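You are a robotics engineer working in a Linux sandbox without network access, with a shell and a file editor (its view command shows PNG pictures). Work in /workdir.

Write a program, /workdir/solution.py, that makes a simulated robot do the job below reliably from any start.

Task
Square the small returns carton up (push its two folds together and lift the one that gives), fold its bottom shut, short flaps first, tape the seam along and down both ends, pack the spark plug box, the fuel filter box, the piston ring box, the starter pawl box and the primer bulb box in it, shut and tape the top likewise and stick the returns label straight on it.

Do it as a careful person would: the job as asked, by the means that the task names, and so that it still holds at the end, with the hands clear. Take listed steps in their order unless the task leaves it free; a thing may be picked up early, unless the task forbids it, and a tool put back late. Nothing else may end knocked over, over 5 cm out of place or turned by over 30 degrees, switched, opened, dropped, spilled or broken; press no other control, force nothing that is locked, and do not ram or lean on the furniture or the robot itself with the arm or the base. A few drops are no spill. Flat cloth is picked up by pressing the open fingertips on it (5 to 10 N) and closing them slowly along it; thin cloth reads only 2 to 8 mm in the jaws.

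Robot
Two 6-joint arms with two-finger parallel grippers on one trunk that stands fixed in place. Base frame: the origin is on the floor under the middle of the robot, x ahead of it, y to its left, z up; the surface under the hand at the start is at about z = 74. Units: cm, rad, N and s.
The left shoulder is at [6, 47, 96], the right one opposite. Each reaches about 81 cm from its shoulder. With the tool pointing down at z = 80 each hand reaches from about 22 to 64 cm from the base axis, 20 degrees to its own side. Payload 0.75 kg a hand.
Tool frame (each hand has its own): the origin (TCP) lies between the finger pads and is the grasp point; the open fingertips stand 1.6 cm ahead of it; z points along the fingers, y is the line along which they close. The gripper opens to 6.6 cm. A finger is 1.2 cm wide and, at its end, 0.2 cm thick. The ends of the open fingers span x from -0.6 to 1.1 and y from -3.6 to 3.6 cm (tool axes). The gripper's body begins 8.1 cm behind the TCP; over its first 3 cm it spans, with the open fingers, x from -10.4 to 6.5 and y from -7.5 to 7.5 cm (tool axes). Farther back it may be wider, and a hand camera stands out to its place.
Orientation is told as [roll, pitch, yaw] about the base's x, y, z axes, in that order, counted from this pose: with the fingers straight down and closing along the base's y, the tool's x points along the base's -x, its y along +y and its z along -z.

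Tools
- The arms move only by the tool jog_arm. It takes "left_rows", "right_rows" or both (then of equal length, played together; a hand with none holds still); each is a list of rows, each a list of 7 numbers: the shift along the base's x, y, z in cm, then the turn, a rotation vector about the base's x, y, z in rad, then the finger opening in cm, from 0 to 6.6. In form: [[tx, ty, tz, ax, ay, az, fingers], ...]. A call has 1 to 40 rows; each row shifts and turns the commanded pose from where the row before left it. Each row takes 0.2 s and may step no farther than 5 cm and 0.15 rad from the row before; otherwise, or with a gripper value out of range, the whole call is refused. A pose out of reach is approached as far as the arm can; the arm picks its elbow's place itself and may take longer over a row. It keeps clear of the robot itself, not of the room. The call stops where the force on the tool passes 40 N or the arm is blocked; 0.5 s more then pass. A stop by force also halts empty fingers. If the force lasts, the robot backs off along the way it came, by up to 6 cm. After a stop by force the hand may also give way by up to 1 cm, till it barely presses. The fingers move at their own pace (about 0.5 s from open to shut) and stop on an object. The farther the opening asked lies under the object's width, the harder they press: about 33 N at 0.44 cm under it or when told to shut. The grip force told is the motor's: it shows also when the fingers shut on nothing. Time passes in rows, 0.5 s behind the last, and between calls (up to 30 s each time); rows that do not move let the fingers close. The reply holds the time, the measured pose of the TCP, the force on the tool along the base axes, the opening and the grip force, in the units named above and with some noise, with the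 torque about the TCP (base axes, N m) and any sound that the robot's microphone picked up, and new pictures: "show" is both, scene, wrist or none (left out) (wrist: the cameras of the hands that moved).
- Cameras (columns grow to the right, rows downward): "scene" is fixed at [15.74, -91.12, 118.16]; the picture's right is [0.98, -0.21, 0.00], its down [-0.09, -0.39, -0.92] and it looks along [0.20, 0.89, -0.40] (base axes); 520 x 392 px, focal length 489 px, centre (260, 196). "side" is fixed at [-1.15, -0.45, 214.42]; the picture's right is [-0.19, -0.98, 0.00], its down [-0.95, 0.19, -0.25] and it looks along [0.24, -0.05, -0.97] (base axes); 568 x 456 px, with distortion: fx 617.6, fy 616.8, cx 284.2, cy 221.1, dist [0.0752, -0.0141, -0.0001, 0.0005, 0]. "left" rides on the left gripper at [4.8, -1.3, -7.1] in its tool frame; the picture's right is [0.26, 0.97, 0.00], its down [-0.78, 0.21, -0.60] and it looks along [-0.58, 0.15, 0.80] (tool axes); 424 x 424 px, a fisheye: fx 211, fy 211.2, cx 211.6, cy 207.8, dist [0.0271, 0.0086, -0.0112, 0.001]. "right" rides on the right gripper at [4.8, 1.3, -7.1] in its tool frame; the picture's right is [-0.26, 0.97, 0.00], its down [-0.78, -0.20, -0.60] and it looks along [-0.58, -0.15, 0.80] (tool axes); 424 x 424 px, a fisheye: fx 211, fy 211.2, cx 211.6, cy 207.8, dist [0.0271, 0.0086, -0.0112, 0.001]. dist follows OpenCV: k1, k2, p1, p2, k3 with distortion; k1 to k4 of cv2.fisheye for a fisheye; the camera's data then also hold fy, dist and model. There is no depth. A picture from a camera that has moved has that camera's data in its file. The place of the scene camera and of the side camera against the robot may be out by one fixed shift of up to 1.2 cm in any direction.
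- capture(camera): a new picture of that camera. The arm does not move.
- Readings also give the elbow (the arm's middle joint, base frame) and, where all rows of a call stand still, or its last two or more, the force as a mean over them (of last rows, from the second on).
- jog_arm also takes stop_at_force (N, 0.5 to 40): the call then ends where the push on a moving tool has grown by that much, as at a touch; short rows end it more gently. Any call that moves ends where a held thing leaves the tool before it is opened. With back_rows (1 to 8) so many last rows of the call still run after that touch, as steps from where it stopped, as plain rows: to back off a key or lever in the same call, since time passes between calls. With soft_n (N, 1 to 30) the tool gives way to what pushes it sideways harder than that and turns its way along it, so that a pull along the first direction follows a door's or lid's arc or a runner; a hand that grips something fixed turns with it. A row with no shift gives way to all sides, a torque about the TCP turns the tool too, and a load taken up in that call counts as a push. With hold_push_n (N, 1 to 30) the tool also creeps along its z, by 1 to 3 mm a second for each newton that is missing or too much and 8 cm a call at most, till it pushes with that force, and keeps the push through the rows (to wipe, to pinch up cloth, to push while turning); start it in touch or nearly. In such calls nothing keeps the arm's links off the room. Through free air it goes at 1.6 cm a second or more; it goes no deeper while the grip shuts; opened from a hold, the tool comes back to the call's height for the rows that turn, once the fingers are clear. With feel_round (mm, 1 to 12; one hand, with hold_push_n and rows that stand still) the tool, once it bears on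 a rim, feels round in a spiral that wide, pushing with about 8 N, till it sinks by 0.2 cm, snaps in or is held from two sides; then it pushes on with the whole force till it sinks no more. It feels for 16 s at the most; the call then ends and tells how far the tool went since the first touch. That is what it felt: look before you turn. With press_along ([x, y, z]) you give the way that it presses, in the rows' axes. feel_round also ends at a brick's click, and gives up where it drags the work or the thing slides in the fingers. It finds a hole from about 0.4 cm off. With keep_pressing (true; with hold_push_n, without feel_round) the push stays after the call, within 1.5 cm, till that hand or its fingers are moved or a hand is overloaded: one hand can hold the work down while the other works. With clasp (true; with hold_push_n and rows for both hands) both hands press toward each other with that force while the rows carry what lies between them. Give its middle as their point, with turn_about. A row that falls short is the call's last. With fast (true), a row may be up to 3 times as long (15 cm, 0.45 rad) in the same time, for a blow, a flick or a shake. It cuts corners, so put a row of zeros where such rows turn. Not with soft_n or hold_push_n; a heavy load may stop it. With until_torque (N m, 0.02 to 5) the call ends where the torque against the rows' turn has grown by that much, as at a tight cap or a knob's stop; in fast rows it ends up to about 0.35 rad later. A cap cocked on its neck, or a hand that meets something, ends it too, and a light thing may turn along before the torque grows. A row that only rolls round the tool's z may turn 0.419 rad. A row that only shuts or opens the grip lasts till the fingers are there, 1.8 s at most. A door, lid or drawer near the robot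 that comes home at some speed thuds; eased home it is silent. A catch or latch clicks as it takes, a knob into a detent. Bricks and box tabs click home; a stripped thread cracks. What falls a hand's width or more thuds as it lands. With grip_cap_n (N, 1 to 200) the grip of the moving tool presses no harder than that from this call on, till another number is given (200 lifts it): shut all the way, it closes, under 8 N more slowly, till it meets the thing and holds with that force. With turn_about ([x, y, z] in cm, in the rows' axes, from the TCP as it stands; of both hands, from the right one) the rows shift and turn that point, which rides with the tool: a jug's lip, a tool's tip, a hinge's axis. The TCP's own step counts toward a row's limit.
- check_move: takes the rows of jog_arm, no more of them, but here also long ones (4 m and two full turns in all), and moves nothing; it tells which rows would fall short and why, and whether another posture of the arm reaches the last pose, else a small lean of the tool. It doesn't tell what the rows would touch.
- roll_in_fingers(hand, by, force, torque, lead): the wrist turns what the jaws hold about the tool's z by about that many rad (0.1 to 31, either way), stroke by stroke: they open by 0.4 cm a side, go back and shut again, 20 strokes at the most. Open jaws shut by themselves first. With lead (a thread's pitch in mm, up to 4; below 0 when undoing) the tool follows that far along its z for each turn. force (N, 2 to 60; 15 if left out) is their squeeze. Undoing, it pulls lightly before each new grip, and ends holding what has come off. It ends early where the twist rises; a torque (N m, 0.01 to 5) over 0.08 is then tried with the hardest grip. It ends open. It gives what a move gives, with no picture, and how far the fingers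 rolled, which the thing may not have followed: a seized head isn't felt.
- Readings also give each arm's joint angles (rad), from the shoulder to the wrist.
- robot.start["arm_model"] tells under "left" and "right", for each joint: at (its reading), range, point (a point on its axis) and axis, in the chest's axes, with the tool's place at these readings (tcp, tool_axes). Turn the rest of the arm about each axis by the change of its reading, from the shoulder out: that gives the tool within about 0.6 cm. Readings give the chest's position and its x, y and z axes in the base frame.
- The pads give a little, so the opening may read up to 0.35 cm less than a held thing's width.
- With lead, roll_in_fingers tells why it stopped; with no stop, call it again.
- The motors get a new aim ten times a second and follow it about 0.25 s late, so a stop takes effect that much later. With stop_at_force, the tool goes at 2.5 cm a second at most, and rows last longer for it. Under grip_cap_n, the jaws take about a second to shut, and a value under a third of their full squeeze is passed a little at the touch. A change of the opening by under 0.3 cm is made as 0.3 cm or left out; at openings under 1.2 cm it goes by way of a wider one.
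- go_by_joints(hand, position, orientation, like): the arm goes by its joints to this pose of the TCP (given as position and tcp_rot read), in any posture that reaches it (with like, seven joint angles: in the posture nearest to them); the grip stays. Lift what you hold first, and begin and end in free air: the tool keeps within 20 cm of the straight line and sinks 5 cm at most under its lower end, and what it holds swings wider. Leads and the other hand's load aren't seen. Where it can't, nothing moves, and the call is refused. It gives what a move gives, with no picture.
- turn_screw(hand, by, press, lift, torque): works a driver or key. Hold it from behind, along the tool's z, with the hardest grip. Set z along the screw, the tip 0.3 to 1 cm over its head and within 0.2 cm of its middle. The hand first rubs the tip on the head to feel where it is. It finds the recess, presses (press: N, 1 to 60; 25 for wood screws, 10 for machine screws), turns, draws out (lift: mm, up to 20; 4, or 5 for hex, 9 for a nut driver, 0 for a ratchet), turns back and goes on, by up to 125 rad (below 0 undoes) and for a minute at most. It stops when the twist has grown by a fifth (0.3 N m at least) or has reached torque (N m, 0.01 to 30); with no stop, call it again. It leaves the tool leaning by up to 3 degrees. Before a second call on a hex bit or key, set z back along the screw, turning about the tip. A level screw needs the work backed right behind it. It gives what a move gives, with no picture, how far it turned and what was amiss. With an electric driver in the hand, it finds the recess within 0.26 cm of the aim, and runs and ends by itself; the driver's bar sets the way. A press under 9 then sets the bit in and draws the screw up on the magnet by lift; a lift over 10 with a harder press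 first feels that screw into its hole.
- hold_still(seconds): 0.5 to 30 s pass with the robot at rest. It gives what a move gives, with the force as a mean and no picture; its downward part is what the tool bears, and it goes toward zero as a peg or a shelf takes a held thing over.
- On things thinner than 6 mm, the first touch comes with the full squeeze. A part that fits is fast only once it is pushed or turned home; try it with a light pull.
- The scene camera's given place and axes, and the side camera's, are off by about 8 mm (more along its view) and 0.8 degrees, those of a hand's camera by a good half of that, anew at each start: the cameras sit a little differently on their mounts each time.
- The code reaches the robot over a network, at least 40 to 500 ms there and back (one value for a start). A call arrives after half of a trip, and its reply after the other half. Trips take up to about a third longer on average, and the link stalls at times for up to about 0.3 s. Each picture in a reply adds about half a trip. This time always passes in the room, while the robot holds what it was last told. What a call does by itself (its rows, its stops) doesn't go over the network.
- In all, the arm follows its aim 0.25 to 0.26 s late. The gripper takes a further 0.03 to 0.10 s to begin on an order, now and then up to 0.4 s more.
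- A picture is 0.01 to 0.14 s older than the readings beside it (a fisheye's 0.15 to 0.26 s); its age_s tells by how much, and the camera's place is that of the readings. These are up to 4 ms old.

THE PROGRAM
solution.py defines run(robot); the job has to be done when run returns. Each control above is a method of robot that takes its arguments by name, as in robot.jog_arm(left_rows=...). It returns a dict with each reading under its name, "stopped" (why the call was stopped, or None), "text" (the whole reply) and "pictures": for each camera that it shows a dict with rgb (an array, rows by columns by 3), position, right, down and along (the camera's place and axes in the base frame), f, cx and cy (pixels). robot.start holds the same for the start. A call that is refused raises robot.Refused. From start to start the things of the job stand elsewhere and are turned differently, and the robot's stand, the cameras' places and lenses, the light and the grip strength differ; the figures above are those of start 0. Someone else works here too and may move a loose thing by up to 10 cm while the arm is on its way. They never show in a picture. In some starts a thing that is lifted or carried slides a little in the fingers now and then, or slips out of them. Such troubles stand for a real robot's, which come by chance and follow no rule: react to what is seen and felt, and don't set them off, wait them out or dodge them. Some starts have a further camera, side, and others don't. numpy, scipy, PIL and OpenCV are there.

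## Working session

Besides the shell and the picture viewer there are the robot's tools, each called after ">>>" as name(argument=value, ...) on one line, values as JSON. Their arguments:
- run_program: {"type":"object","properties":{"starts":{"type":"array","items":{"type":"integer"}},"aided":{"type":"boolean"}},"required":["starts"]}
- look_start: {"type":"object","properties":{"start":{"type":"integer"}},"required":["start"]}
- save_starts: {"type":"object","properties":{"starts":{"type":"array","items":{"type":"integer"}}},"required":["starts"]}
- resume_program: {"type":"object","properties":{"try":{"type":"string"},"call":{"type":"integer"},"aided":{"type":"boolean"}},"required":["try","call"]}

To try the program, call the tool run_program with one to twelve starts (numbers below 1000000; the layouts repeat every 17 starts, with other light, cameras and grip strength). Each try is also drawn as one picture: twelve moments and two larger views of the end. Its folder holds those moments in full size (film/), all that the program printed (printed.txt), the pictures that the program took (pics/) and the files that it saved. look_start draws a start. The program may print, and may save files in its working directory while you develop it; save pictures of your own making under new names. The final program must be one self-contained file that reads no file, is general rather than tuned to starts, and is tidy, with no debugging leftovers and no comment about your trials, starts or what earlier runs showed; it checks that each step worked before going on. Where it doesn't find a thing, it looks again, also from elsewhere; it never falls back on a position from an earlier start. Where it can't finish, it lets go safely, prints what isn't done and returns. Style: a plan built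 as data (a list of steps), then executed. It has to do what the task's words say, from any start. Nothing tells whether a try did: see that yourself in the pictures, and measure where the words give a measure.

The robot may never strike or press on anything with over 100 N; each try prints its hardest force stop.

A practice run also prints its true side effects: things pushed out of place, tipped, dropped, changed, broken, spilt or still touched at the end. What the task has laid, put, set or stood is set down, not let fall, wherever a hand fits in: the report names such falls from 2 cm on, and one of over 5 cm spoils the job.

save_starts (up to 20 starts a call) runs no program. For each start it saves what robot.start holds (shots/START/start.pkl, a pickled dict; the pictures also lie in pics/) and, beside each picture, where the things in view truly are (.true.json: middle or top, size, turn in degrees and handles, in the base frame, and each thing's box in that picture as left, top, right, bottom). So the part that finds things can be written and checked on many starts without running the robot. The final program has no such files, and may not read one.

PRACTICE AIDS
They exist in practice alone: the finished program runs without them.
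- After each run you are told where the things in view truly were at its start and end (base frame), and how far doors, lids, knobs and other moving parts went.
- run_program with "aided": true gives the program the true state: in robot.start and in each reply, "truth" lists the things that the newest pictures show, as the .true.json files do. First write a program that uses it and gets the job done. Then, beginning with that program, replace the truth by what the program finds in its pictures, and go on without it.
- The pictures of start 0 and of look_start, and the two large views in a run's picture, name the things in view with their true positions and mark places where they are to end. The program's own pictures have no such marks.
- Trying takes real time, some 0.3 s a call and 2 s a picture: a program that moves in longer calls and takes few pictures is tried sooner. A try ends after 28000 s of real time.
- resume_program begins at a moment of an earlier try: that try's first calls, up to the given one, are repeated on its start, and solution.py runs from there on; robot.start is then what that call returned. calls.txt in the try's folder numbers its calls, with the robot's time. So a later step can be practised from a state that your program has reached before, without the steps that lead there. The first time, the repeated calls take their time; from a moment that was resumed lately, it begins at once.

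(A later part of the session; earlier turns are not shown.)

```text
Trying to fold the short top flaps: the arm fell short.
Trying to fold the short top flaps: the arm fell short.
Trying to fold the short top flaps: the arm fell short.
ready[mat [47.  1.]] open[THING MISSEEN flat carton [-0.1 -0.4 -0.7]; red 0.22 0.22; red 0.22 0.21; #76 stopped in row 7 (right hand): the force on the tool passed  ] stand[a73] square[a97] short1[/39/1; /38/54; /90/86; /100/100] long1[/53/49] tape1[ok|###......; ok|ok] spread[/-26/-21] 
GAVE UP short2 #581: /54/0; /54/3 END short2 #585 t1120

start 65: the program ran to its end; ended at 1617 s after 797 calls; force stops 0; side effects: none; picture: runs/070_start65/film.png
truly, at the start (base frame, cm): small returns carton middle [39.2, 8.9, 74.4], turned -92.0 degrees; spark plug box middle [35.2, 41.1, 75.3], turned 30.0 degrees; small returns carton inside top [34.8, 9.1, 82.0], turned -92.0 degrees; fuel filter box middle [45.0, 34.6, 75.7], turned 51.0 degrees; piston ring box middle [34.9, -24.2, 75.0], turned -24.0 degrees; starter pawl box middle [32.8, -31.9, 75.2], turned 12.0 degrees; primer bulb box middle [52.5, -24.2, 75.6], turned -77.0 degrees; returns label middle [61.4, 34.3, 81.5], turned -68.0 degrees; small returns carton back wall middle [38.8, -6.1, 75.3], turned to 178.0 degrees (shut 90.0, open 0.0); small returns carton back bottom flap middle [29.9, -5.8, 75.3], turned to 0.0 degrees (shut 90.0, open 0.0); label feeder middle [63.8, 35.3, 77.7], turned -68.0 degrees; small returns carton back top flap middle [47.7, -6.3, 75.3], turned to 0.0 degrees (shut 90.0, open 0.0); small returns carton front bottom flap middle [30.4, 9.2, 74.4], turned to 0.0 degrees (shut 90.0, open 0.0); small returns carton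 left top flap middle [47.8, 12.2, 75.0], turned to 0.0 degrees (shut 90.0, open 0.0); small returns carton left wall middle [39.3, 12.4, 75.0], turned to 2.0 degrees (shut 90.0, open 0.0); small returns carton left bottom flap middle [30.9, 12.7, 75.0], turned to 0.0 degrees (shut 90.0, open 0.0)
truly, at the end (base frame, cm): small returns carton middle [35.8, -1.8, 79.4], turned 122.0 degrees; spark plug box middle [44.8, 2.6, 75.8], turned -148.0 degrees; small returns carton inside top [42.3, 2.3, 75.0], turned 122.0 degrees; fuel filter box middle [43.3, 6.9, 76.5], turned -146.0 degrees; piston ring box middle [35.5, 5.2, 75.9], turned -148.0 degrees; starter pawl box middle [42.0, -4.6, 76.1], turned 37.0 degrees; returns label middle [39.6, 1.0, 84.7], turned -147.0 degrees; small returns carton right top flap middle [38.3, 8.9, 83.9], turned to 93.1 degrees (shut 90.0, open 0.0); small returns carton front top flap middle [39.0, 0.3, 84.5], turned to 90.3 degrees (shut 90.0, open 0.0); small returns carton left top flap middle [45.9, -3.7, 84.1], turned to 90.8 degrees (shut 90.0, open 0.0); small returns carton right wall middle [36.2, 12.1, 79.4], turned to 87.4 degrees (shut 90.0, open 0.0); small returns carton back top flap middle [45.2, 4.9, 84.5], turned to 90.1 degrees (shut 90.0, open 0.0); small returns carton left wall middle [48.1, -6.9, 79.4], turned to 87.4 degrees (shut 90.0, open 0.0); small returns carton back wall middle [48.4, 6.9, 79.4], turned to 92.6 degrees (shut 90.0, open 0.0); small returns carton front bottom flap middle [39.0, 0.3, 74.4], turned to 90.0 degrees (shut 90.0, open 0.0); small returns carton left bottom flap middle [45.9, -3.7, 74.7], turned to 89.7 degrees (shut 90.0, open 0.0)
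truly, parts that move: small returns carton back wall turns from 90 (shut) to 0 (open) degrees: 178 at the start, 45.9 to 178 on the way, 92.6 at the end; small returns carton back bottom flap turns from 90 (shut) to 0 (open) degrees: 0 at the start, -1.4 to 90.4 on the way, 90 at the end; small returns carton back top flap turns from 90 (shut) to 0 (open) degrees: 0 at the start, -50.4 to 90.4 on the way, 90.1 at the end; small returns carton front bottom flap turns from 90 (shut) to 0 (open) degrees: 0 at the start, -1.5 to 90.4 on the way, 90 at the end; small returns carton left top flap turns from 90 (shut) to 0 (open) degrees: 0 at the start, 0 to 150 on the way, 90.8 at the end; small returns carton left wall turns from 90 (shut) to 0 (open) degrees: 2 at the start, 2 to 134.1 on the way, 87.4 at the end; small returns carton left bottom flap turns from 90 (shut) to 0 (open) degrees: 0 at the start, 0 to 154 on the way, 89.7 at the end; small returns carton front top flap turns from 90 (shut) to 0 (open) degrees: 0 at the start, -49.6 to 90.4 on the way, 90.3 at the end
ready[mat [47.  1.]] stand[a72] square[a98] short1[a95/1/1; /1/1; /56/1; /56/55; /94/93] long1[/53/48] tape1[ok|###......; ok|ok] spread[/-19/-17] short2[/55/-0; /55/51; /88/93; /91/94] long2[/53/50] tape2[GUN MISSEEN [ 0.2 -0.5  0.1] s0.47; ok|###.....#; GUN MISSEEN [ 0.2 -0.5  0.2] s0.47; ok|ok] END label3 #797 t1617

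start 66: the program ran to its end; ended at 1001 s after 495 calls; force stops 0; side effects: none; picture: runs/070_start66/film.png
truly, at the start (base frame, cm): small returns carton middle [39.5, 6.8, 74.4], turned -87.0 degrees; spark plug box middle [35.6, 29.5, 75.3], turned -11.0 degrees; small returns carton inside top [35.0, 6.6, 82.0], turned -87.0 degrees; fuel filter box middle [27.2, 41.0, 75.7], turned -29.0 degrees; piston ring box middle [25.7, -23.2, 75.0], turned 99.0 degrees; starter pawl box middle [23.0, -44.9, 75.2], turned -164.0 degrees; primer bulb box middle [23.2, -36.0, 75.6], turned 152.0 degrees; returns label middle [51.1, 33.6, 81.5], turned -88.0 degrees; small returns carton back bottom flap middle [31.3, -8.6, 75.3], turned to 0.0 degrees (shut 90.0, open 0.0); small returns carton back wall middle [40.2, -8.2, 75.3], turned to 178.0 degrees (shut 90.0, open 0.0); label feeder middle [53.7, 33.7, 77.7], turned -88.0 degrees; small returns carton back top flap middle [49.0, -7.8, 75.3], turned to 0.0 degrees (shut 90.0, open 0.0); small returns carton front bottom flap middle [30.6, 6.4, 74.4], turned to 0.0 degrees (shut 90.0, open 0.0); small returns carton left bottom flap middle [30.8, 9.9, 75.0], turned to 0.0 degrees (shut 90.0, open 0.0); small returns carton left wall middle [39.3, 10.3, 75.0], turned to 2.0 degrees (shut 90.0, open 0.0); small returns carton front top flap middle [48.3, 7.2, 74.4], turned to 0.0 degrees (shut 90.0, open 0.0)
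truly, at the end (base frame, cm): small returns carton middle [30.2, -2.1, 79.4], turned 121.0 degrees; spark plug box middle [33.3, 1.9, 75.9], turned 29.0 degrees; fuel filter box middle [35.3, -2.6, 76.6], turned 31.0 degrees; piston ring box middle [43.5, -0.8, 75.9], turned -57.0 degrees; starter pawl box middle [36.6, 9.5, 76.1], turned 32.0 degrees; primer bulb box middle [41.0, 4.4, 76.2], turned 31.0 degrees; returns label middle [51.1, 33.6, 81.5], turned -88.0 degrees; small returns carton front top flap middle [28.9, -2.9, 88.0], turned to -22.0 degrees (shut 90.0, open 0.0); small returns carton right top flap middle [32.5, 9.0, 86.1], turned to 57.8 degrees (shut 90.0, open 0.0); small returns carton left top flap middle [42.3, -7.4, 87.9], turned to 1.3 degrees (shut 90.0, open 0.0); small returns carton right wall middle [30.8, 11.7, 79.4], turned to 87.7 degrees (shut 90.0, open 0.0); small returns carton back top flap middle [44.3, 7.2, 88.0], turned to -24.6 degrees (shut 90.0, open 0.0); small returns carton left wall middle [42.4, -7.4, 79.4], turned to 87.7 degrees (shut 90.0, open 0.0); small returns carton back wall middle [43.0, 6.4, 79.4], turned to 92.3 degrees (shut 90.0, open 0.0); small returns carton front bottom flap middle [33.4, -0.1, 74.4], turned to 90.3 degrees (shut 90.0, open 0.0); small returns carton left bottom flap middle [40.3, -4.3, 74.8], turned to 90.0 degrees (shut 90.0, open 0.0)
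truly, parts that move: small returns carton back bottom flap turns from 90 (shut) to 0 (open) degrees: 0 at the start, -1.4 to 90.4 on the way, 90.1 at the end; small returns carton back wall turns from 90 (shut) to 0 (open) degrees: 178 at the start, 45.1 to 178 on the way, 92.3 at the end; small returns carton back top flap turns from 90 (shut) to 0 (open) degrees: 0 at the start, -52.2 to 0.6 on the way, -24.6 at the end; small returns carton front bottom flap turns from 90 (shut) to 0 (open) degrees: 0 at the start, 0 to 90.4 on the way, 90.3 at the end; small returns carton left bottom flap turns from 90 (shut) to 0 (open) degrees: 0 at the start, 0 to 154.1 on the way, 90 at the end; small returns carton left wall turns from 90 (shut) to 0 (open) degrees: 2 at the start, 2 to 134.9 on the way, 87.7 at the end; small returns carton front top flap turns from 90 (shut) to 0 (open) degrees: 0 at the start, -47.8 to 2 on the way, -22 at the end; small returns carton left top flap turns from 90 (shut) to 0 (open) degrees: 0 at the start, 0 to 1.3 on the way, 1.3 at the end
Trying to fold the short top flaps: the left hand cannot get there.
Trying to fold the short top flaps: the left hand cannot get there.
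Trying to fold the short top flaps: the left hand cannot get there.
ready[mat [37.  1.]] stand[a74] square[a99] short1[a95/1/1; /2/59; MISSEEN [0.4 0.5] yaw0 ang5 flap4 s0.40; /58/59; /94/92] long1[/47/51] tape1[ok|###......; ok|ok] spread[/-25/-22] 
GAVE UP short2 #493: /58/1 END short2 #495 t1001

start 67: the program ran to its end; ended at 1556 s after 815 calls; force stops 0; side effects: none; picture: runs/070_start67/film.png
truly, at the start (base frame, cm): small returns carton middle [39.5, 9.6, 74.4], turned -81.0 degrees; spark plug box middle [33.8, 44.3, 75.3], turned -129.0 degrees; small returns carton inside top [35.1, 8.9, 82.0], turned -81.0 degrees; fuel filter box middle [30.3, 33.6, 75.7], turned 68.0 degrees; piston ring box middle [32.1, -25.6, 75.0], turned -1.0 degrees; starter pawl box middle [32.0, -35.4, 75.2], turned -127.0 degrees; primer bulb box middle [44.3, -21.8, 75.6], turned -61.0 degrees; returns label middle [46.3, 38.0, 81.5], turned -78.0 degrees; small returns carton back bottom flap middle [33.1, -6.6, 75.3], turned to 0.0 degrees (shut 90.0, open 0.0); small returns carton left wall middle [39.0, 13.1, 75.0], turned to 2.0 degrees (shut 90.0, open 0.0); small returns carton back wall middle [41.9, -5.2, 75.3], turned to 178.0 degrees (shut 90.0, open 0.0); small returns carton left bottom flap middle [30.6, 11.7, 75.0], turned to 0.0 degrees (shut 90.0, open 0.0); small returns carton left top flap middle [47.4, 14.4, 75.0], turned to 0.0 degrees (shut 90.0, open 0.0); small returns carton front bottom flap middle [30.8, 8.2, 74.4], turned to 0.0 degrees (shut 90.0, open 0.0); small returns carton front top flap middle [48.3, 11.0, 74.4], turned to 0.0 degrees (shut 90.0, open 0.0); small returns carton back top flap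 middle [50.6, -3.8, 75.3], turned to 0.0 degrees (shut 90.0, open 0.0)
truly, at the end (base frame, cm): small returns carton middle [32.9, -1.6, 79.4], turned 123.0 degrees; spark plug box middle [42.6, 3.2, 75.8], turned 32.0 degrees; small returns carton inside top [39.3, 2.5, 75.0], turned 123.0 degrees; fuel filter box middle [40.3, 7.3, 76.5], turned -145.0 degrees; piston ring box middle [32.6, 5.3, 75.9], turned -58.0 degrees; starter pawl box middle [39.4, -4.3, 76.1], turned -147.0 degrees; primer bulb box middle [34.4, 0.2, 76.1], turned 123.0 degrees; returns label middle [36.6, 1.0, 84.7], turned -147.0 degrees; small returns carton right top flap middle [35.3, 9.1, 83.9], turned to 92.9 degrees (shut 90.0, open 0.0); small returns carton front top flap middle [36.1, 0.4, 84.5], turned to 90.3 degrees (shut 90.0, open 0.0); small returns carton left top flap middle [43.0, -3.5, 84.0], turned to 91.6 degrees (shut 90.0, open 0.0); small returns carton right wall middle [33.1, 12.2, 79.4], turned to 87.5 degrees (shut 90.0, open 0.0); small returns carton back top flap middle [42.2, 5.1, 84.5], turned to 90.2 degrees (shut 90.0, open 0.0); small returns carton left wall middle [45.2, -6.7, 79.4], turned to 87.5 degrees (shut 90.0, open 0.0); small returns carton back wall middle [45.5, 7.2, 79.4], turned to 92.5 degrees (shut 90.0, open 0.0); small returns carton left bottom flap middle [43.0, -3.5, 74.7], turned to 89.7 degrees (shut 90.0, open 0.0)
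truly, parts that move: small returns carton back bottom flap turns from 90 (shut) to 0 (open) degrees: 0 at the start, -1.6 to 90.4 on the way, 90 at the end; small returns carton left wall turns from 90 (shut) to 0 (open) degrees: 2 at the start, 2 to 135 on the way, 87.5 at the end; small returns carton back wall turns from 90 (shut) to 0 (open) degrees: 178 at the start, 45 to 178 on the way, 92.5 at the end; small returns carton left bottom flap turns from 90 (shut) to 0 (open) degrees: 0 at the start, 0 to 153.3 on the way, 89.7 at the end; small returns carton left top flap turns from 90 (shut) to 0 (open) degrees: 0 at the start, 0 to 151.6 on the way, 91.6 at the end; small returns carton front bottom flap turns from 90 (shut) to 0 (open) degrees: 0 at the start, -1.4 to 90.4 on the way, 90 at the end; small returns carton front top flap turns from 90 (shut) to 0 (open) degrees: 0 at the start, -51.7 to 90.4 on the way, 90.3 at the end; small returns carton back top flap turns from 90 (shut) to 0 (open) degrees: 0 at the start, -46.9 to 90.4 on the way, 90.2 at the end
ready[mat [42.  6.]] stand[a72] square[a99] short1[a95/4/1; /4/1; MISSEEN [0.2 0.2] yaw1 ang2 flap4 s0.48; /6/1; /6/54; /42/54; /93/94] long1[/52/49] tape1[ok|###......; ok|ok] spread[/-23/-21] starter[moved starte [-1.2 -8.9 -1.7]] short2[/51/0; /51/53; /87/93; /92/93] long2[/53/51] tape2[ok|###.....#; ok|ok] END label3 #815 t1556

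start 69: the program ran to its end; ended at 1124 s after 511 calls; force stops 0; side effects: none; picture: runs/070_start69/film.png
truly, at the start (base frame, cm): small returns carton middle [41.2, 9.0, 74.4], turned -101.0 degrees; spark plug box middle [42.3, 30.4, 75.4], turned -99.0 degrees; small returns carton inside top [36.8, 9.9, 82.0], turned -101.0 degrees; fuel filter box middle [34.2, 49.3, 75.7], turned 3.0 degrees; piston ring box middle [31.2, -24.3, 75.0], turned 103.0 degrees; starter pawl box middle [35.1, -42.4, 75.2], turned -14.0 degrees; primer bulb box middle [41.1, -24.6, 75.6], turned -73.0 degrees; returns label middle [53.2, 40.4, 81.5], turned -114.0 degrees; small returns carton left bottom flap middle [33.5, 14.2, 75.0], turned to 0.0 degrees (shut 90.0, open 0.0); small returns carton left wall middle [41.9, 12.5, 75.0], turned to 2.0 degrees (shut 90.0, open 0.0); small returns carton front bottom flap middle [32.5, 10.8, 74.4], turned to 0.0 degrees (shut 90.0, open 0.0); small returns carton back bottom flap middle [29.5, -3.9, 75.3], turned to 0.0 degrees (shut 90.0, open 0.0); small returns carton left top flap middle [50.2, 10.8, 75.0], turned to 0.0 degrees (shut 90.0, open 0.0); small returns carton back wall middle [38.2, -5.7, 75.3], turned to 178.0 degrees (shut 90.0, open 0.0); small returns carton front top flap middle [49.9, 7.3, 74.4], turned to 0.0 degrees (shut 90.0, open 0.0); label feeder middle [55.5, 39.3, 77.7], turned -114.0 degrees
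truly, at the end (base frame, cm): small returns carton middle [31.1, -0.6, 79.4], turned 120.0 degrees; spark plug box middle [34.5, 3.7, 75.9], turned -149.0 degrees; piston ring box middle [43.9, 0.7, 75.9], turned -60.0 degrees; starter pawl box middle [37.8, 10.7, 76.1], turned -150.0 degrees; primer bulb box middle [42.2, 5.9, 76.1], turned 30.0 degrees; returns label middle [53.2, 40.4, 81.5], turned -114.0 degrees; small returns carton right top flap middle [33.7, 10.6, 86.3], turned to 54.7 degrees (shut 90.0, open 0.0); small returns carton front top flap middle [29.9, -1.3, 88.1], turned to -21.1 degrees (shut 90.0, open 0.0); small returns carton left top flap middle [43.2, -6.1, 87.9], turned to 1.4 degrees (shut 90.0, open 0.0); small returns carton back top flap middle [45.5, 8.4, 88.0], turned to -25.1 degrees (shut 90.0, open 0.0); small returns carton right wall middle [32.0, 13.2, 79.4], turned to 87.8 degrees (shut 90.0, open 0.0); small returns carton left wall middle [43.3, -6.1, 79.4], turned to 87.8 degrees (shut 90.0, open 0.0); small returns carton back wall middle [44.1, 7.6, 79.4], turned to 92.2 degrees (shut 90.0, open 0.0); small returns carton right bottom flap middle [34.0, 10.0, 74.8], turned to 89.9 degrees (shut 90.0, open 0.0); small returns carton left bottom flap middle [41.2, -2.9, 74.8], turned to 89.9 degrees (shut 90.0, open 0.0); small returns carton front bottom flap middle [34.4, 1.3, 74.4], turned to 90.2 degrees (shut 90.0, open 0.0)
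truly, parts that move: small returns carton left bottom flap turns from 90 (shut) to 0 (open) degrees: 0 at the start, 0 to 153.6 on the way, 89.9 at the end; small returns carton left wall turns from 90 (shut) to 0 (open) degrees: 2 at the start, 2 to 133.5 on the way, 87.8 at the end; small returns carton front bottom flap turns from 90 (shut) to 0 (open) degrees: 0 at the start, 0 to 90.4 on the way, 90.2 at the end; small returns carton back bottom flap turns from 90 (shut) to 0 (open) degrees: 0 at the start, -1.6 to 90.4 on the way, 90 at the end; small returns carton left top flap turns from 90 (shut) to 0 (open) degrees: 0 at the start, 0 to 11 on the way, 1.4 at the end; small returns carton back wall turns from 90 (shut) to 0 (open) degrees: 178 at the start, 46.5 to 178 on the way, 92.2 at the end; small returns carton front top flap turns from 90 (shut) to 0 (open) degrees: 0 at the start, -49.2 to 1.5 on the way, -21.1 at the end; small returns carton back top flap turns from 90 (shut) to 0 (open) degrees: 0 at the start, -54.1 to 1 on the way, -25.1 at the end
Trying to fold the short top flaps: the left hand cannot get there.
Trying to fold the short top flaps: the left hand cannot get there.
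Trying to fold the short top flaps: the left hand cannot get there.
ready[mat [42.  6.]] stand[a74] square[a98] short1[/6/1; /6/56; /46/56; /94/91] long1[/52/51] tape1[ok|###......; ok|ok] spread[/-25/-21] 
GAVE UP short2 #509: /55/0; /55/1 END short2 #511 t1123

start 71: the program ran to its end; ended at 1665 s after 766 calls; force stops 0; side effects: none; picture: runs/070_start71/film.png
truly, at the start (base frame, cm): small returns carton middle [36.3, 9.3, 74.4], turned -87.0 degrees; spark plug box middle [26.2, 36.3, 75.3], turned 157.0 degrees; small returns carton inside top [31.9, 9.1, 82.0], turned -87.0 degrees; fuel filter box middle [36.2, 43.5, 75.7], turned -115.0 degrees; piston ring box middle [38.4, -43.6, 75.0], turned -100.0 degrees; starter pawl box middle [23.6, -29.5, 75.2], turned -80.0 degrees; primer bulb box middle [31.8, -22.7, 75.6], turned -105.0 degrees; returns label middle [48.6, 39.1, 81.5], turned -90.0 degrees; small returns carton back wall middle [37.0, -5.7, 75.3], turned to 178.0 degrees (shut 90.0, open 0.0); label feeder middle [51.2, 39.1, 77.7], turned -90.0 degrees; small returns carton back bottom flap middle [28.2, -6.1, 75.3], turned to 0.0 degrees (shut 90.0, open 0.0); small returns carton back top flap middle [45.9, -5.3, 75.3], turned to 0.0 degrees (shut 90.0, open 0.0); small returns carton left top flap middle [44.6, 13.2, 75.0], turned to 0.0 degrees (shut 90.0, open 0.0); small returns carton front bottom flap middle [27.4, 8.9, 74.4], turned to 0.0 degrees (shut 90.0, open 0.0); small returns carton left wall middle [36.2, 12.8, 75.0], turned to 2.0 degrees (shut 90.0, open 0.0); small returns carton front top flap middle [45.2, 9.7, 74.4], turned to 0.0 degrees (shut 90.0, open 0.0)
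truly, at the end (base frame, cm): small returns carton middle [42.7, 7.1, 79.4], turned -58.0 degrees; spark plug box middle [39.4, 3.0, 75.8], turned 30.0 degrees; small returns carton inside top [36.2, 3.1, 75.0], turned -58.0 degrees; fuel filter box middle [37.5, 7.3, 76.5], turned 34.0 degrees; piston ring box middle [30.1, 5.6, 75.9], turned -146.0 degrees; starter pawl box middle [36.3, -3.8, 76.1], turned 33.0 degrees; primer bulb box middle [32.1, 0.4, 76.1], turned 122.0 degrees; returns label middle [33.5, 1.3, 84.7], turned -147.0 degrees; small returns carton left top flap middle [32.6, 9.2, 83.9], turned to 93.1 degrees (shut 90.0, open 0.0); small returns carton back top flap middle [33.2, 0.5, 84.5], turned to 90.3 degrees (shut 90.0, open 0.0); small returns carton left wall middle [30.4, 12.3, 79.4], turned to 87.8 degrees (shut 90.0, open 0.0); small returns carton right top flap middle [40.1, -3.5, 83.9], turned to 92.9 degrees (shut 90.0, open 0.0); small returns carton front top flap middle [39.5, 5.1, 84.5], turned to 90.3 degrees (shut 90.0, open 0.0); small returns carton back wall middle [30.0, -1.5, 79.4], turned to 92.2 degrees (shut 90.0, open 0.0); small returns carton right wall middle [42.2, -6.7, 79.4], turned to 87.8 degrees (shut 90.0, open 0.0); small returns carton left bottom flap middle [32.6, 9.1, 74.7], turned to 89.7 degrees (shut 90.0, open 0.0)
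truly, parts that move: small returns carton back wall turns from 90 (shut) to 0 (open) degrees: 178 at the start, 47.6 to 178 on the way, 92.2 at the end; small returns carton back bottom flap turns from 90 (shut) to 0 (open) degrees: 0 at the start, -1.4 to 90.4 on the way, 90 at the end; small returns carton back top flap turns from 90 (shut) to 0 (open) degrees: 0 at the start, -51.8 to 90.4 on the way, 90.3 at the end; small returns carton left top flap turns from 90 (shut) to 0 (open) degrees: 0 at the start, 0 to 153.7 on the way, 93.1 at the end; small returns carton front bottom flap turns from 90 (shut) to 0 (open) degrees: 0 at the start, -0.6 to 90.4 on the way, 90 at the end; small returns carton left wall turns from 90 (shut) to 0 (open) degrees: 2 at the start, 2 to 132.4 on the way, 87.8 at the end; small returns carton front top flap turns from 90 (shut) to 0 (open) degrees: 0 at the start, -49.6 to 90.5 on the way, 90.3 at the end; small returns carton left bottom flap turns from 90 (shut) to 0 (open) degrees: 0 at the start, 0 to 144.4 on the way, 89.7 at the end
ready[mat [37.  6.]] stand[a73] square[a96] short1[/54/0; /54/54; /95/96] long1[/53/50] tape1[ok|###......; ok|ok] spread[/-24/-23] spark[moved spark  [  8.6  -1.2 178.6]] short2[/57/0; /56/56; /88/94; /93/94] long2[/48/51] tape2[GUN MISSEEN [ 0.2 -0.5  0.1] s0.35; ok|####....#; ok|ok] END label3 #766 t1665

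start 74: the program ran to its end; ended at 1032 s after 499 calls; force stops 0; side effects: none; picture: runs/070_start74/film.png
truly, at the start (base frame, cm): spark plug box middle [31.7, 45.7, 75.3], turned 146.0 degrees; small returns carton inside top [41.1, 11.5, 82.0], turned -75.0 degrees; fuel filter box middle [40.7, 32.1, 75.7], turned -123.0 degrees; piston ring box middle [31.5, -22.4, 75.0], turned -79.0 degrees; starter pawl box middle [30.8, -31.2, 75.2], turned -94.0 degrees; primer bulb box middle [37.8, -39.0, 75.6], turned 86.0 degrees; returns label middle [52.6, 39.0, 81.5], turned -121.0 degrees; small returns carton left bottom flap middle [36.3, 13.8, 75.0], turned to 0.0 degrees (shut 90.0, open 0.0); small returns carton left wall middle [44.5, 16.0, 75.0], turned to 2.0 degrees (shut 90.0, open 0.0); small returns carton front bottom flap middle [36.8, 10.4, 74.4], turned to 0.0 degrees (shut 90.0, open 0.0); small returns carton left top flap middle [52.8, 18.1, 75.0], turned to 0.0 degrees (shut 90.0, open 0.0); small returns carton back bottom flap middle [40.6, -4.2, 75.3], turned to 0.0 degrees (shut 90.0, open 0.0); small returns carton front top flap middle [54.0, 14.8, 74.4], turned to 0.0 degrees (shut 90.0, open 0.0); label feeder middle [54.8, 37.7, 77.7], turned -121.0 degrees; small returns carton back wall middle [49.2, -1.9, 75.3], turned to 178.0 degrees (shut 90.0, open 0.0); small returns carton back top flap middle [57.8, 0.3, 75.3], turned to 0.0 degrees (shut 90.0, open 0.0)
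truly, at the end (base frame, cm): small returns carton middle [31.8, -2.4, 79.4], turned 127.0 degrees; spark plug box middle [34.7, 2.2, 75.9], turned -143.0 degrees; small returns carton inside top [37.9, 2.2, 75.0], turned 127.0 degrees; fuel filter box middle [37.1, -1.8, 76.5], turned 38.0 degrees; piston ring box middle [44.4, 0.7, 75.9], turned -145.0 degrees; starter pawl box middle [37.0, 10.1, 76.1], turned 38.0 degrees; primer bulb box middle [41.7, 5.7, 76.1], turned -143.0 degrees; returns label middle [52.6, 39.0, 81.5], turned -121.0 degrees; small returns carton front top flap middle [30.7, -3.3, 88.0], turned to -21.9 degrees (shut 90.0, open 0.0); small returns carton right top flap middle [33.0, 8.9, 86.3], turned to 54.8 degrees (shut 90.0, open 0.0); small returns carton left top flap middle [44.5, -6.4, 87.9], turned to 1.0 degrees (shut 90.0, open 0.0); small returns carton back top flap middle [44.9, 8.2, 88.0], turned to -23.1 degrees (shut 90.0, open 0.0); small returns carton right wall middle [31.0, 11.3, 79.4], turned to 87.7 degrees (shut 90.0, open 0.0); small returns carton left wall middle [44.5, -6.5, 79.4], turned to 87.7 degrees (shut 90.0, open 0.0); small returns carton back wall middle [43.7, 7.3, 79.4], turned to 92.3 degrees (shut 90.0, open 0.0); small returns carton right bottom flap middle [33.4, 8.4, 74.8], turned to 89.9 degrees (shut 90.0, open 0.0)
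truly, parts that move: small returns carton left bottom flap turns from 90 (shut) to 0 (open) degrees: 0 at the start, 0 to 153.6 on the way, 89.9 at the end; small returns carton left wall turns from 90 (shut) to 0 (open) degrees: 2 at the start, 2 to 134.7 on the way, 87.7 at the end; small returns carton front bottom flap turns from 90 (shut) to 0 (open) degrees: 0 at the start, -1.4 to 90.4 on the way, 90.3 at the end; small returns carton left top flap turns from 90 (shut) to 0 (open) degrees: 0 at the start, 0 to 12 on the way, 1 at the end; small returns carton back bottom flap turns from 90 (shut) to 0 (open) degrees: 0 at the start, -1.7 to 90.4 on the way, 90.1 at the end; small returns carton front top flap turns from 90 (shut) to 0 (open) degrees: 0 at the start, -48.7 to 1.4 on the way, -21.9 at the end; small returns carton back wall turns from 90 (shut) to 0 (open) degrees: 178 at the start, 45.3 to 178 on the way, 92.3 at the end; small returns carton back top flap turns from 90 (shut) to 0 (open) degrees: 0 at the start, -50.4 to 1.7 on the way, -23.1 at the end
Trying to fold the short top flaps: the left hand cannot get there.
Trying to fold the short top flaps: the left hand cannot get there.
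Trying to fold the short top flaps: the left hand cannot get there.
ready[mat [42.  6.]] stand[a73] square[a99] short1[a95/5/1; MISSEEN [0.1 0.3] yaw1 ang4 flap-5 s0.39; /5/56; /55/56; /94/92] long1[/53/50] tape1[ok|###......; ok|ok] spread[/-23/-22] 
GAVE UP short2 #497: /55/0; /55/1; MISSEEN [ 0.  -0.1] yaw-0 ang-0 flap-5 s0.49 END short2 #499 t1032

start 76: the program ran to its end; ended at 1137 s after 576 calls; force stops 0; side effects: none; picture: runs/070_start76/film.png
truly, at the start (base frame, cm): spark plug box middle [28.6, 40.2, 75.3], turned -65.0 degrees; small returns carton inside top [37.6, 10.7, 82.0], turned -78.0 degrees; fuel filter box middle [43.2, 37.0, 75.7], turned -46.0 degrees; piston ring box middle [30.2, -23.0, 75.0], turned -11.0 degrees; starter pawl box middle [29.1, -30.6, 75.2], turned 13.0 degrees; primer bulb box middle [31.9, -41.1, 75.6], turned -17.0 degrees; returns label middle [58.3, 35.8, 81.5], turned -69.0 degrees; small returns carton back bottom flap middle [36.4, -4.9, 75.3], turned to 0.0 degrees (shut 90.0, open 0.0); small returns carton left wall middle [41.3, 15.0, 75.0], turned to 2.0 degrees (shut 90.0, open 0.0); small returns carton right bottom flap middle [37.5, -8.3, 74.6], turned to -0.0 degrees (shut 90.0, open 0.0); small returns carton left bottom flap middle [33.0, 13.3, 75.0], turned to 0.0 degrees (shut 90.0, open 0.0); small returns carton back wall middle [45.1, -3.1, 75.3], turned to 178.0 degrees (shut 90.0, open 0.0); small returns carton right wall middle [45.9, -6.5, 74.6], turned to 2.0 degrees (shut 90.0, open 0.0); small returns carton front bottom flap middle [33.3, 9.7, 74.4], turned to 0.0 degrees (shut 90.0, open 0.0); small returns carton left top flap middle [49.6,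 16.8, 75.0], turned to 0.0 degrees (shut 90.0, open 0.0); small returns carton front top flap middle [50.7, 13.4, 74.4], turned to 0.0 degrees (shut 90.0, open 0.0)
truly, at the end (base frame, cm): small returns carton middle [31.7, -0.4, 79.4], turned 120.0 degrees; spark plug box middle [34.9, 3.8, 75.9], turned -150.0 degrees; small returns carton inside top [38.3, 3.4, 75.0], turned 120.0 degrees; piston ring box middle [45.2, 0.8, 75.9], turned -59.0 degrees; starter pawl box middle [38.6, 10.9, 76.1], turned -149.0 degrees; primer bulb box middle [42.8, 6.2, 76.1], turned -60.0 degrees; returns label middle [58.3, 35.8, 81.5], turned -69.0 degrees; small returns carton right top flap middle [34.3, 10.6, 86.0], turned to 60.3 degrees (shut 90.0, open 0.0); small returns carton front top flap middle [30.6, -1.1, 88.1], turned to -19.6 degrees (shut 90.0, open 0.0); small returns carton left top flap middle [43.8, -5.9, 87.9], turned to 1.4 degrees (shut 90.0, open 0.0); small returns carton right wall middle [32.6, 13.4, 79.4], turned to 87.6 degrees (shut 90.0, open 0.0); small returns carton back top flap middle [46.2, 8.7, 87.9], turned to -28.3 degrees (shut 90.0, open 0.0); small returns carton left wall middle [43.8, -6.0, 79.4], turned to 87.6 degrees (shut 90.0, open 0.0); small returns carton back wall middle [44.7, 7.8, 79.4], turned to 92.4 degrees (shut 90.0, open 0.0); small returns carton left bottom flap middle [41.7, -2.8, 74.8], turned to 89.9 degrees (shut 90.0, open 0.0); small returns carton front bottom flap middle [35.0, 1.5, 74.4], turned to 90.2 degrees (shut 90.0, open 0.0)
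truly, parts that move: small returns carton back bottom flap turns from 90 (shut) to 0 (open) degrees: 0 at the start, -1.4 to 90.4 on the way, 90.1 at the end; small returns carton left wall turns from 90 (shut) to 0 (open) degrees: 2 at the start, 2 to 133.9 on the way, 87.6 at the end; small returns carton right bottom flap turns from 90 (shut) to 0 (open) degrees: -0 at the start, -0 to 153.4 on the way, 89.9 at the end; small returns carton left bottom flap turns from 90 (shut) to 0 (open) degrees: 0 at the start, 0 to 153.1 on the way, 89.9 at the end; small returns carton back wall turns from 90 (shut) to 0 (open) degrees: 178 at the start, 46.1 to 178 on the way, 92.4 at the end; small returns carton right wall turns from 90 (shut) to 0 (open) degrees: 2 at the start, 2 to 133.9 on the way, 87.6 at the end; small returns carton front bottom flap turns from 90 (shut) to 0 (open) degrees: 0 at the start, -1.5 to 90.4 on the way, 90.2 at the end; small returns carton left top flap turns from 90 (shut) to 0 (open) degrees: 0 at the start, 0 to 11.2 on the way, 1.4 at the end
Trying to fold the short bottom flaps: the short flaps do not stay shut.
Trying to fold the short top flaps: the left hand cannot get there.
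Trying to fold the short top flaps: the left hand cannot get there.
Trying to fold the short top flaps: the left hand cannot get there.
ready[mat [42.  6.]] open[THING MISSEEN flat carton [0.5 0.1 1.4]] stand[a74] square[a97] short1[a94/2/1; /2/1; MISSEEN [0.6 0.6] yaw1 ang7 flap59 s0.42; /4/2; MISSEEN [0.8 0.8] yaw-0 ang8 flap18 s0.42; /4/54; MISSEEN [0.9 1. ] yaw1 ang9 flap9 s0.42; /4/54; MISSEEN [0.6 0.6] yaw0 ang6 flap5 s0.45; /57/54; /93/93; MISSEEN [-0.1 -0. ] yaw0 ang-1 flap-30 s0.50; /93/93] long1[/51/51] tape1[GUN MISSEEN [ 0.4 -1.   0.5] s0.43; ok|###......; ok|ok] spread[/-28/-20] 
GAVE UP short2 #574: /61/1; /60/1 END short2 #576 t1137
```

```bash
cd /workdir; awk '/== primer/{f=1} f' runs/070_start69/log.txt | cut -c1-210 | head -48; echo; awk '/== square/{f=1} /== short1/{f=0} f' runs/070_start65/log.txt | cut -c1-200 | head -22
```

```text
== primer: call 468 t1037
#469 t1042 jog l[32.4 14.7 96.6] e[-0.   0.2  0.3] r1 F[ 0 -1  3] o0.00 r[48.1 -8.9 90.3] e[0.1 0.  0.8] r1 F[2 1 2] o0.00  
   detour 2 -0.9 -> 0.0 0.1s
#470 t1043 jog l[32.5 14.6 89.3] e[0.1 0.1 0.1] r0 F[ 0 -1  3] o0.00 r[48.  -8.9 82.6] e[-0.1 -0.   0.1] r0 F[2 1 1] o0.00  
#471 t1048 jog l[36.5  8.9 84. ] e[ 0.3 -0.4  0.8] r2 F[0 2 5] o0.00 r[46.5 -7.  82.3] e[-0.1 -0.1 -0.2] r0 F[ 7  4 -1] o0.00  
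#472 t1051 hol   
#473 t1054 jog l[35.5 10.4 87.8] e[ 0.1 -0.1 -0.1] r0 F[ 3 -4 -1] o0.00 r[47.4 -8.2 82.4] e[-0.1 -0.1 -0.1] r0 F[-7 -4  0] o0.00  
#474 t1055 jog l[35.4 10.3 95.8] e[-0.  -0.1 -0.1] r0 F[ 1 -1 -3] o0.00 r[47.3 -8.2 90.1] e[-0.2 -0.2 -0.4] r0 F[-1 -2 -3] o0.00  
#475 t1059 jog l[ 28.7  21.7 105.7] e[-0.1 -0.1 -0.2] r1 F[ 2 -2  1] o6.60 r[ 28.8 -16.9 105.5] e[ 0.1 -0.1 -0.4] r1 F[3 2 2] o6.60  
#476 view left
#477 view right
   SEEN [39.1  2.2 79.3] az122.6 a87.3 tilt0 bb90 bt-21 lb90 lt54 fb90 ft-25 rb90 support 0.53 
   TRUE [39.   2.  79.4] az122.4 a87.8 tilt0 bb90 bt-21 lb90 lt55 fb90 ft-25 rb90 
   GUESS [39.   2.  79.3] az123.1 a87.3 tilt0 bb90 bt-21 lb90 lt60 fb90 ft-25 rb90
#478 t1064 jog l[32.8 14.9 89.9] e[0.2 0.  0.4] r1 F[1 0 2] o0.00 r[47.8 -8.7 96.6] e[-0.2  0.1  0.3] r1 F[-8 -5 -2] o0.00  
#479 t1066 jog l[32.8 14.9 83.8] e[0.1 0.  0.1] r1 F[0 0 0] o0.00 r[48.1 -8.9 90.5] e[ 0.1 -0.1  0.1] r0 F[2 1 2] o0.00  
#480 t1067 go_ l[32.6 15.  82.6] e[-0.1  0.1 -1.1] r0 F[1 0 0] o0.00  
#481 t1068 go_ r[48.1 -8.9 89.3] e[ 0.  -0.2 -1.1] r0 F[2 1 2] o0.00  
#482 t1069 jog l[32.5 15.1 82.5] e[-0.1  0.2  0.1] r0 F[0 1 0] o0.00 r[48.  -8.9 89.2] e[ 0.  -0.2 -0.1] r0 F[1 1 2] o0.00  
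#483 t1070 go_ l[32.6 15.  82.6] e[0.1 0.1 0.1] r0 F[-3  2  1] o0.00  
#484 t1071 go_ r[48.  -8.9 89.2] e[-0.  -0.1 -0.1] r0 F[-7 -5 -1] o0.00  
#485 t1072 jog l[32.7 14.9 82.6] e[0.1 0.1 0.1] r0 F[-3  2  2] o0.00 r[47.9 -8.8 89.2] e[-0.1 -0.  -0.1] r1 F[-7 -4 -1] o0.00  
#486 t1073 go_ l[32.6 14.8 82.6] e[ 0.  -0.   0.1] r0 F[0 0 1] o0.00  
#487 t1074 jog l[32.5 14.8 82.6] e[-0.  -0.   0.1] r1 F[0 1 1] o0.00  
#488 t1075 go_ l[33.9 12.9 82.6] e[ 1.4 -2.   0.1] r1 F[-2  3  1] o0.00  
#489 t1077 go_ r[47.1 -5.9 84.2] e[-0.9  2.8 -5.1] r20 F[ 10 -14  18] o0.00  
#490 t1078 jog l[34.  13.  82.5] e[-0.   0.2  0. ] r0 F[-7  8  5] o0.00 r[47.2 -5.9 84.2] e[ 2.9 -2.5  1. ] r3 F[ 11 -14  18] o0.00  
#491 t1082 hol   
#492 t1083 go_ l[33.1 14.4 82. ] e[-0.9  1.5 -0.5] r1 F[ 1  0 -1] o0.00  
#493 t1084 go_ r[45.2 -4.9 87.2] e[ 0.9 -1.5  4. ] r7 F[ 0 -1 -5] o0.00  
#494 t1085 jog l[33.  14.3 82.3] e[-0.1  0.3 -0.2] r0 F[ 0 -2 -2] o0.00 r[45.3 -5.  87.3] e[ 0.2 -0.5 -0.6] r1 F[ 2 -1 -4] o0.00  
#495 t1087 jog l[33.2 14.  90.5] e[ 0. -0. -0.] r1 F[ 1  0 -2] o0.00 r[45.1 -4.8 95.6] e[ 0.1 -0.2 -0.3] r0 F[ 0 -1 -3] o0.00  
#496 t1091 jog l[ 28.9  22.2 105.5] e[ 0.2  0.3 -0.4] r1 F[ 2 -2  0] o6.60 r[ 28.8 -16.9 105.6] e[ 0.1 -0.  -0.3] r1 F[3 3 2] o6.60  
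#497 view left
#498 view right
   SEEN [37.7  3.7 79.3] az120.3 a87.4 tilt0 bb90 bt-21 lb90 lt53 fb90 ft-25 rb90 support 0.52 
   TRUE [37.6  3.5 79.5] az120.2 a87.8 tilt0 bb90 bt-21 lb89 lt54 fb90 ft-25 rb89 
   GUESS [39.1  2.2 79.3] az122.6 a87.3 tilt0 bb90 bt-21 lb90 lt54 fb90 ft-25 rb90 rt60
#499 t1096 jog l[31.8 16.8 89.6] e[0.1 0.1 0.2] r1 F[0 0 2] o0.00 r[46.  -7.4 96.7] e[-0.2  0.   0.4] r1 F[-8 -4 -1] o0.00  
WARN left [31.7 16.7 82.5] margin 0.68 [ 0.9  0.1  2.4 -1.   0.1  2.5] [ 0.9  0.1  2.4  1.4 -0.1  0.1]
   RAISED #499 ('the left hand cannot get there',) solve:482 < solve:2322 < move:467 < settle:539 < bend_short_flaps:1620 < fold_short_flaps:1637
#500 t1098 jog l[30.4 17.8 96.8] e[ 0.   0.  -0.1] r0 F[ 0  0 -2] o0.00 r[ 46.6  -9.1 103.5] e[-0.  -0.  -0.3] r0 F[-7 -5 -3] o0.00  
#501 t1102 jog l[ 28.8  21.8 106. ] e[ 0.  -0.1  0.1] r0 F[ 2 -2 -2] o6.60 r[ 28.9 -16.8 105.9] e[ 0.2  0.1 -0. ] r0 F[2 3 1] o6.60  
#502 view left
#503 view right
   SEEN [37.7  3.7 79.3] az120.3 a87.5 tilt0 bb90 bt-21 lb90 lt53 fb90 ft-25 rb90 support 0.52 
   TRUE [37.6  3.5 79.5] az120.2 a87.8 tilt0 bb90 bt-21 lb89 lt54 fb90 ft-25 rb90 
   GUESS [37.7  3.7 79.3] az120.3 a87.4 tilt0 bb90 bt-21 lb90 lt53 fb90 ft-25 rb90

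== square: call 74 t185
#75 t188 jog l[ 48.3  15.5 104.3] e[-0.1  0.3  0.5] r1 F[-7  2 -2] o0.00 r[ 38.3 -11.4  97. ] e[-0.2 -0.2  0. ] r0 F[-3 -3  0] o0.00  
#76 t189 jog l[48.4 15.2 96.8] e[-0. -0. -0.] r0 F[1 0 3] o0.00 r[ 38.4 -11.1  90. ] e[-0.1  0.1  0. ] r1 F[0 0 2] o0.00  
#77 t193 jog l[47.1  9.2 90.9] e[0.2 0.3 0.2] r0 F[-3  6  1] o0.00 r[39.2 -8.7 90. ] e[ 0.2 -0.   0. ] r0 F[-3 -4  0] o0.00  
#78 t197 hol   
#79 t199 jog l[47.1 10.3 95. ] e[-0.   0.  -0.4] r1 F[ 0  0 -3] o0.00 r[ 38.9 -10.   89.9] e[ 0.2  0.2 -0.1] r0 F[5 3 0] o0.00  
#80 t201 jog l[ 47.2  10.3 103.1] e[ 0.1  0.1 -0.3] r0 F[-6  3 -2] o0.00 r[ 38.9 -10.2  98. ] e[ 0.2 -0.1  0. ] r1 F[ 0  0 -4] o0.00  
#81 t204 jog l[ 31.7  21.8 105.5] e[ 0.1 -0.  -0.4] r1 F[ 3 -2  2] o6.59 r[ 31.6 -16.8 106. ] e[-0.   0.   0.1] r1 F[4 3 1] o6.59  
#82 view left
#83 view right
   SEEN [43.3  1.7 86.8] az57.1 a96.2 tilt0  support 0.47 
   TRUE [43.2  1.7 86.8] az57.3 a95.1 tilt0  
   GUESS [42.   2.5 86.8] az67.5 a98.3 tilt0 lb60
#84 t209 jog l[51.8 13.1 97.9] e[-0.2  0.   0.9] r1 F[ 7 -3  1] o0.00 r[ 37.3 -10.8 104. ] e[-0.   0.   0.2] r1 F[0 0 3] o0.00  
   detour 2 -0.6 -> -0.0 0.1s
#85 t210 jog l[52.1 13.  89.7] e[ 0.1 -0.  -0.3] r0 F[ 1 -1  2] o0.00 r[ 37.3 -10.9  96.9] e[-0.  -0.1  0.1] r0 F[1 0 2] o0.00  
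#86 t212 jog l[51.9 13.1 89.7] e[-0.1  0.  -0.2] r0 F[ 8 -3 -1] o0.00  
#87 t213 jog l[51.9 13.  90. ] e[-0.1 -0.   0. ] r0 F[ 1  0 -3] o0.00  
#88 t217 jog l[51.  11.2 90. ] e[0.1 0.4 0.1] r1 F[ 6 -1 -1] o0.00 r[40.3 -5.3 90.8] e[ 0.1 -0.1  0.2] r1 F[-5 -7  0] o0.00  
#89 t220 hol   
#90 t222 jog l[51.5 12.3 90.3] e[-0.1  0.1  0.3] r1 F[-2  1 -1] o0.00 r[39.7 -6.5 95.1] e[ 0.1 -0.1 -0.3] r1 F[3 4 0] o0.00  
#91 t224 jog l[51.6 12.3 98. ] e[ 0.1  0.2 -0. ] r0 F[ 0  0 -2] o0.00 r[ 39.7  -6.6 103.2] e[ 0.1 -0.2 -0.1] r1 F[ 1  1 -3] o0.00  
```

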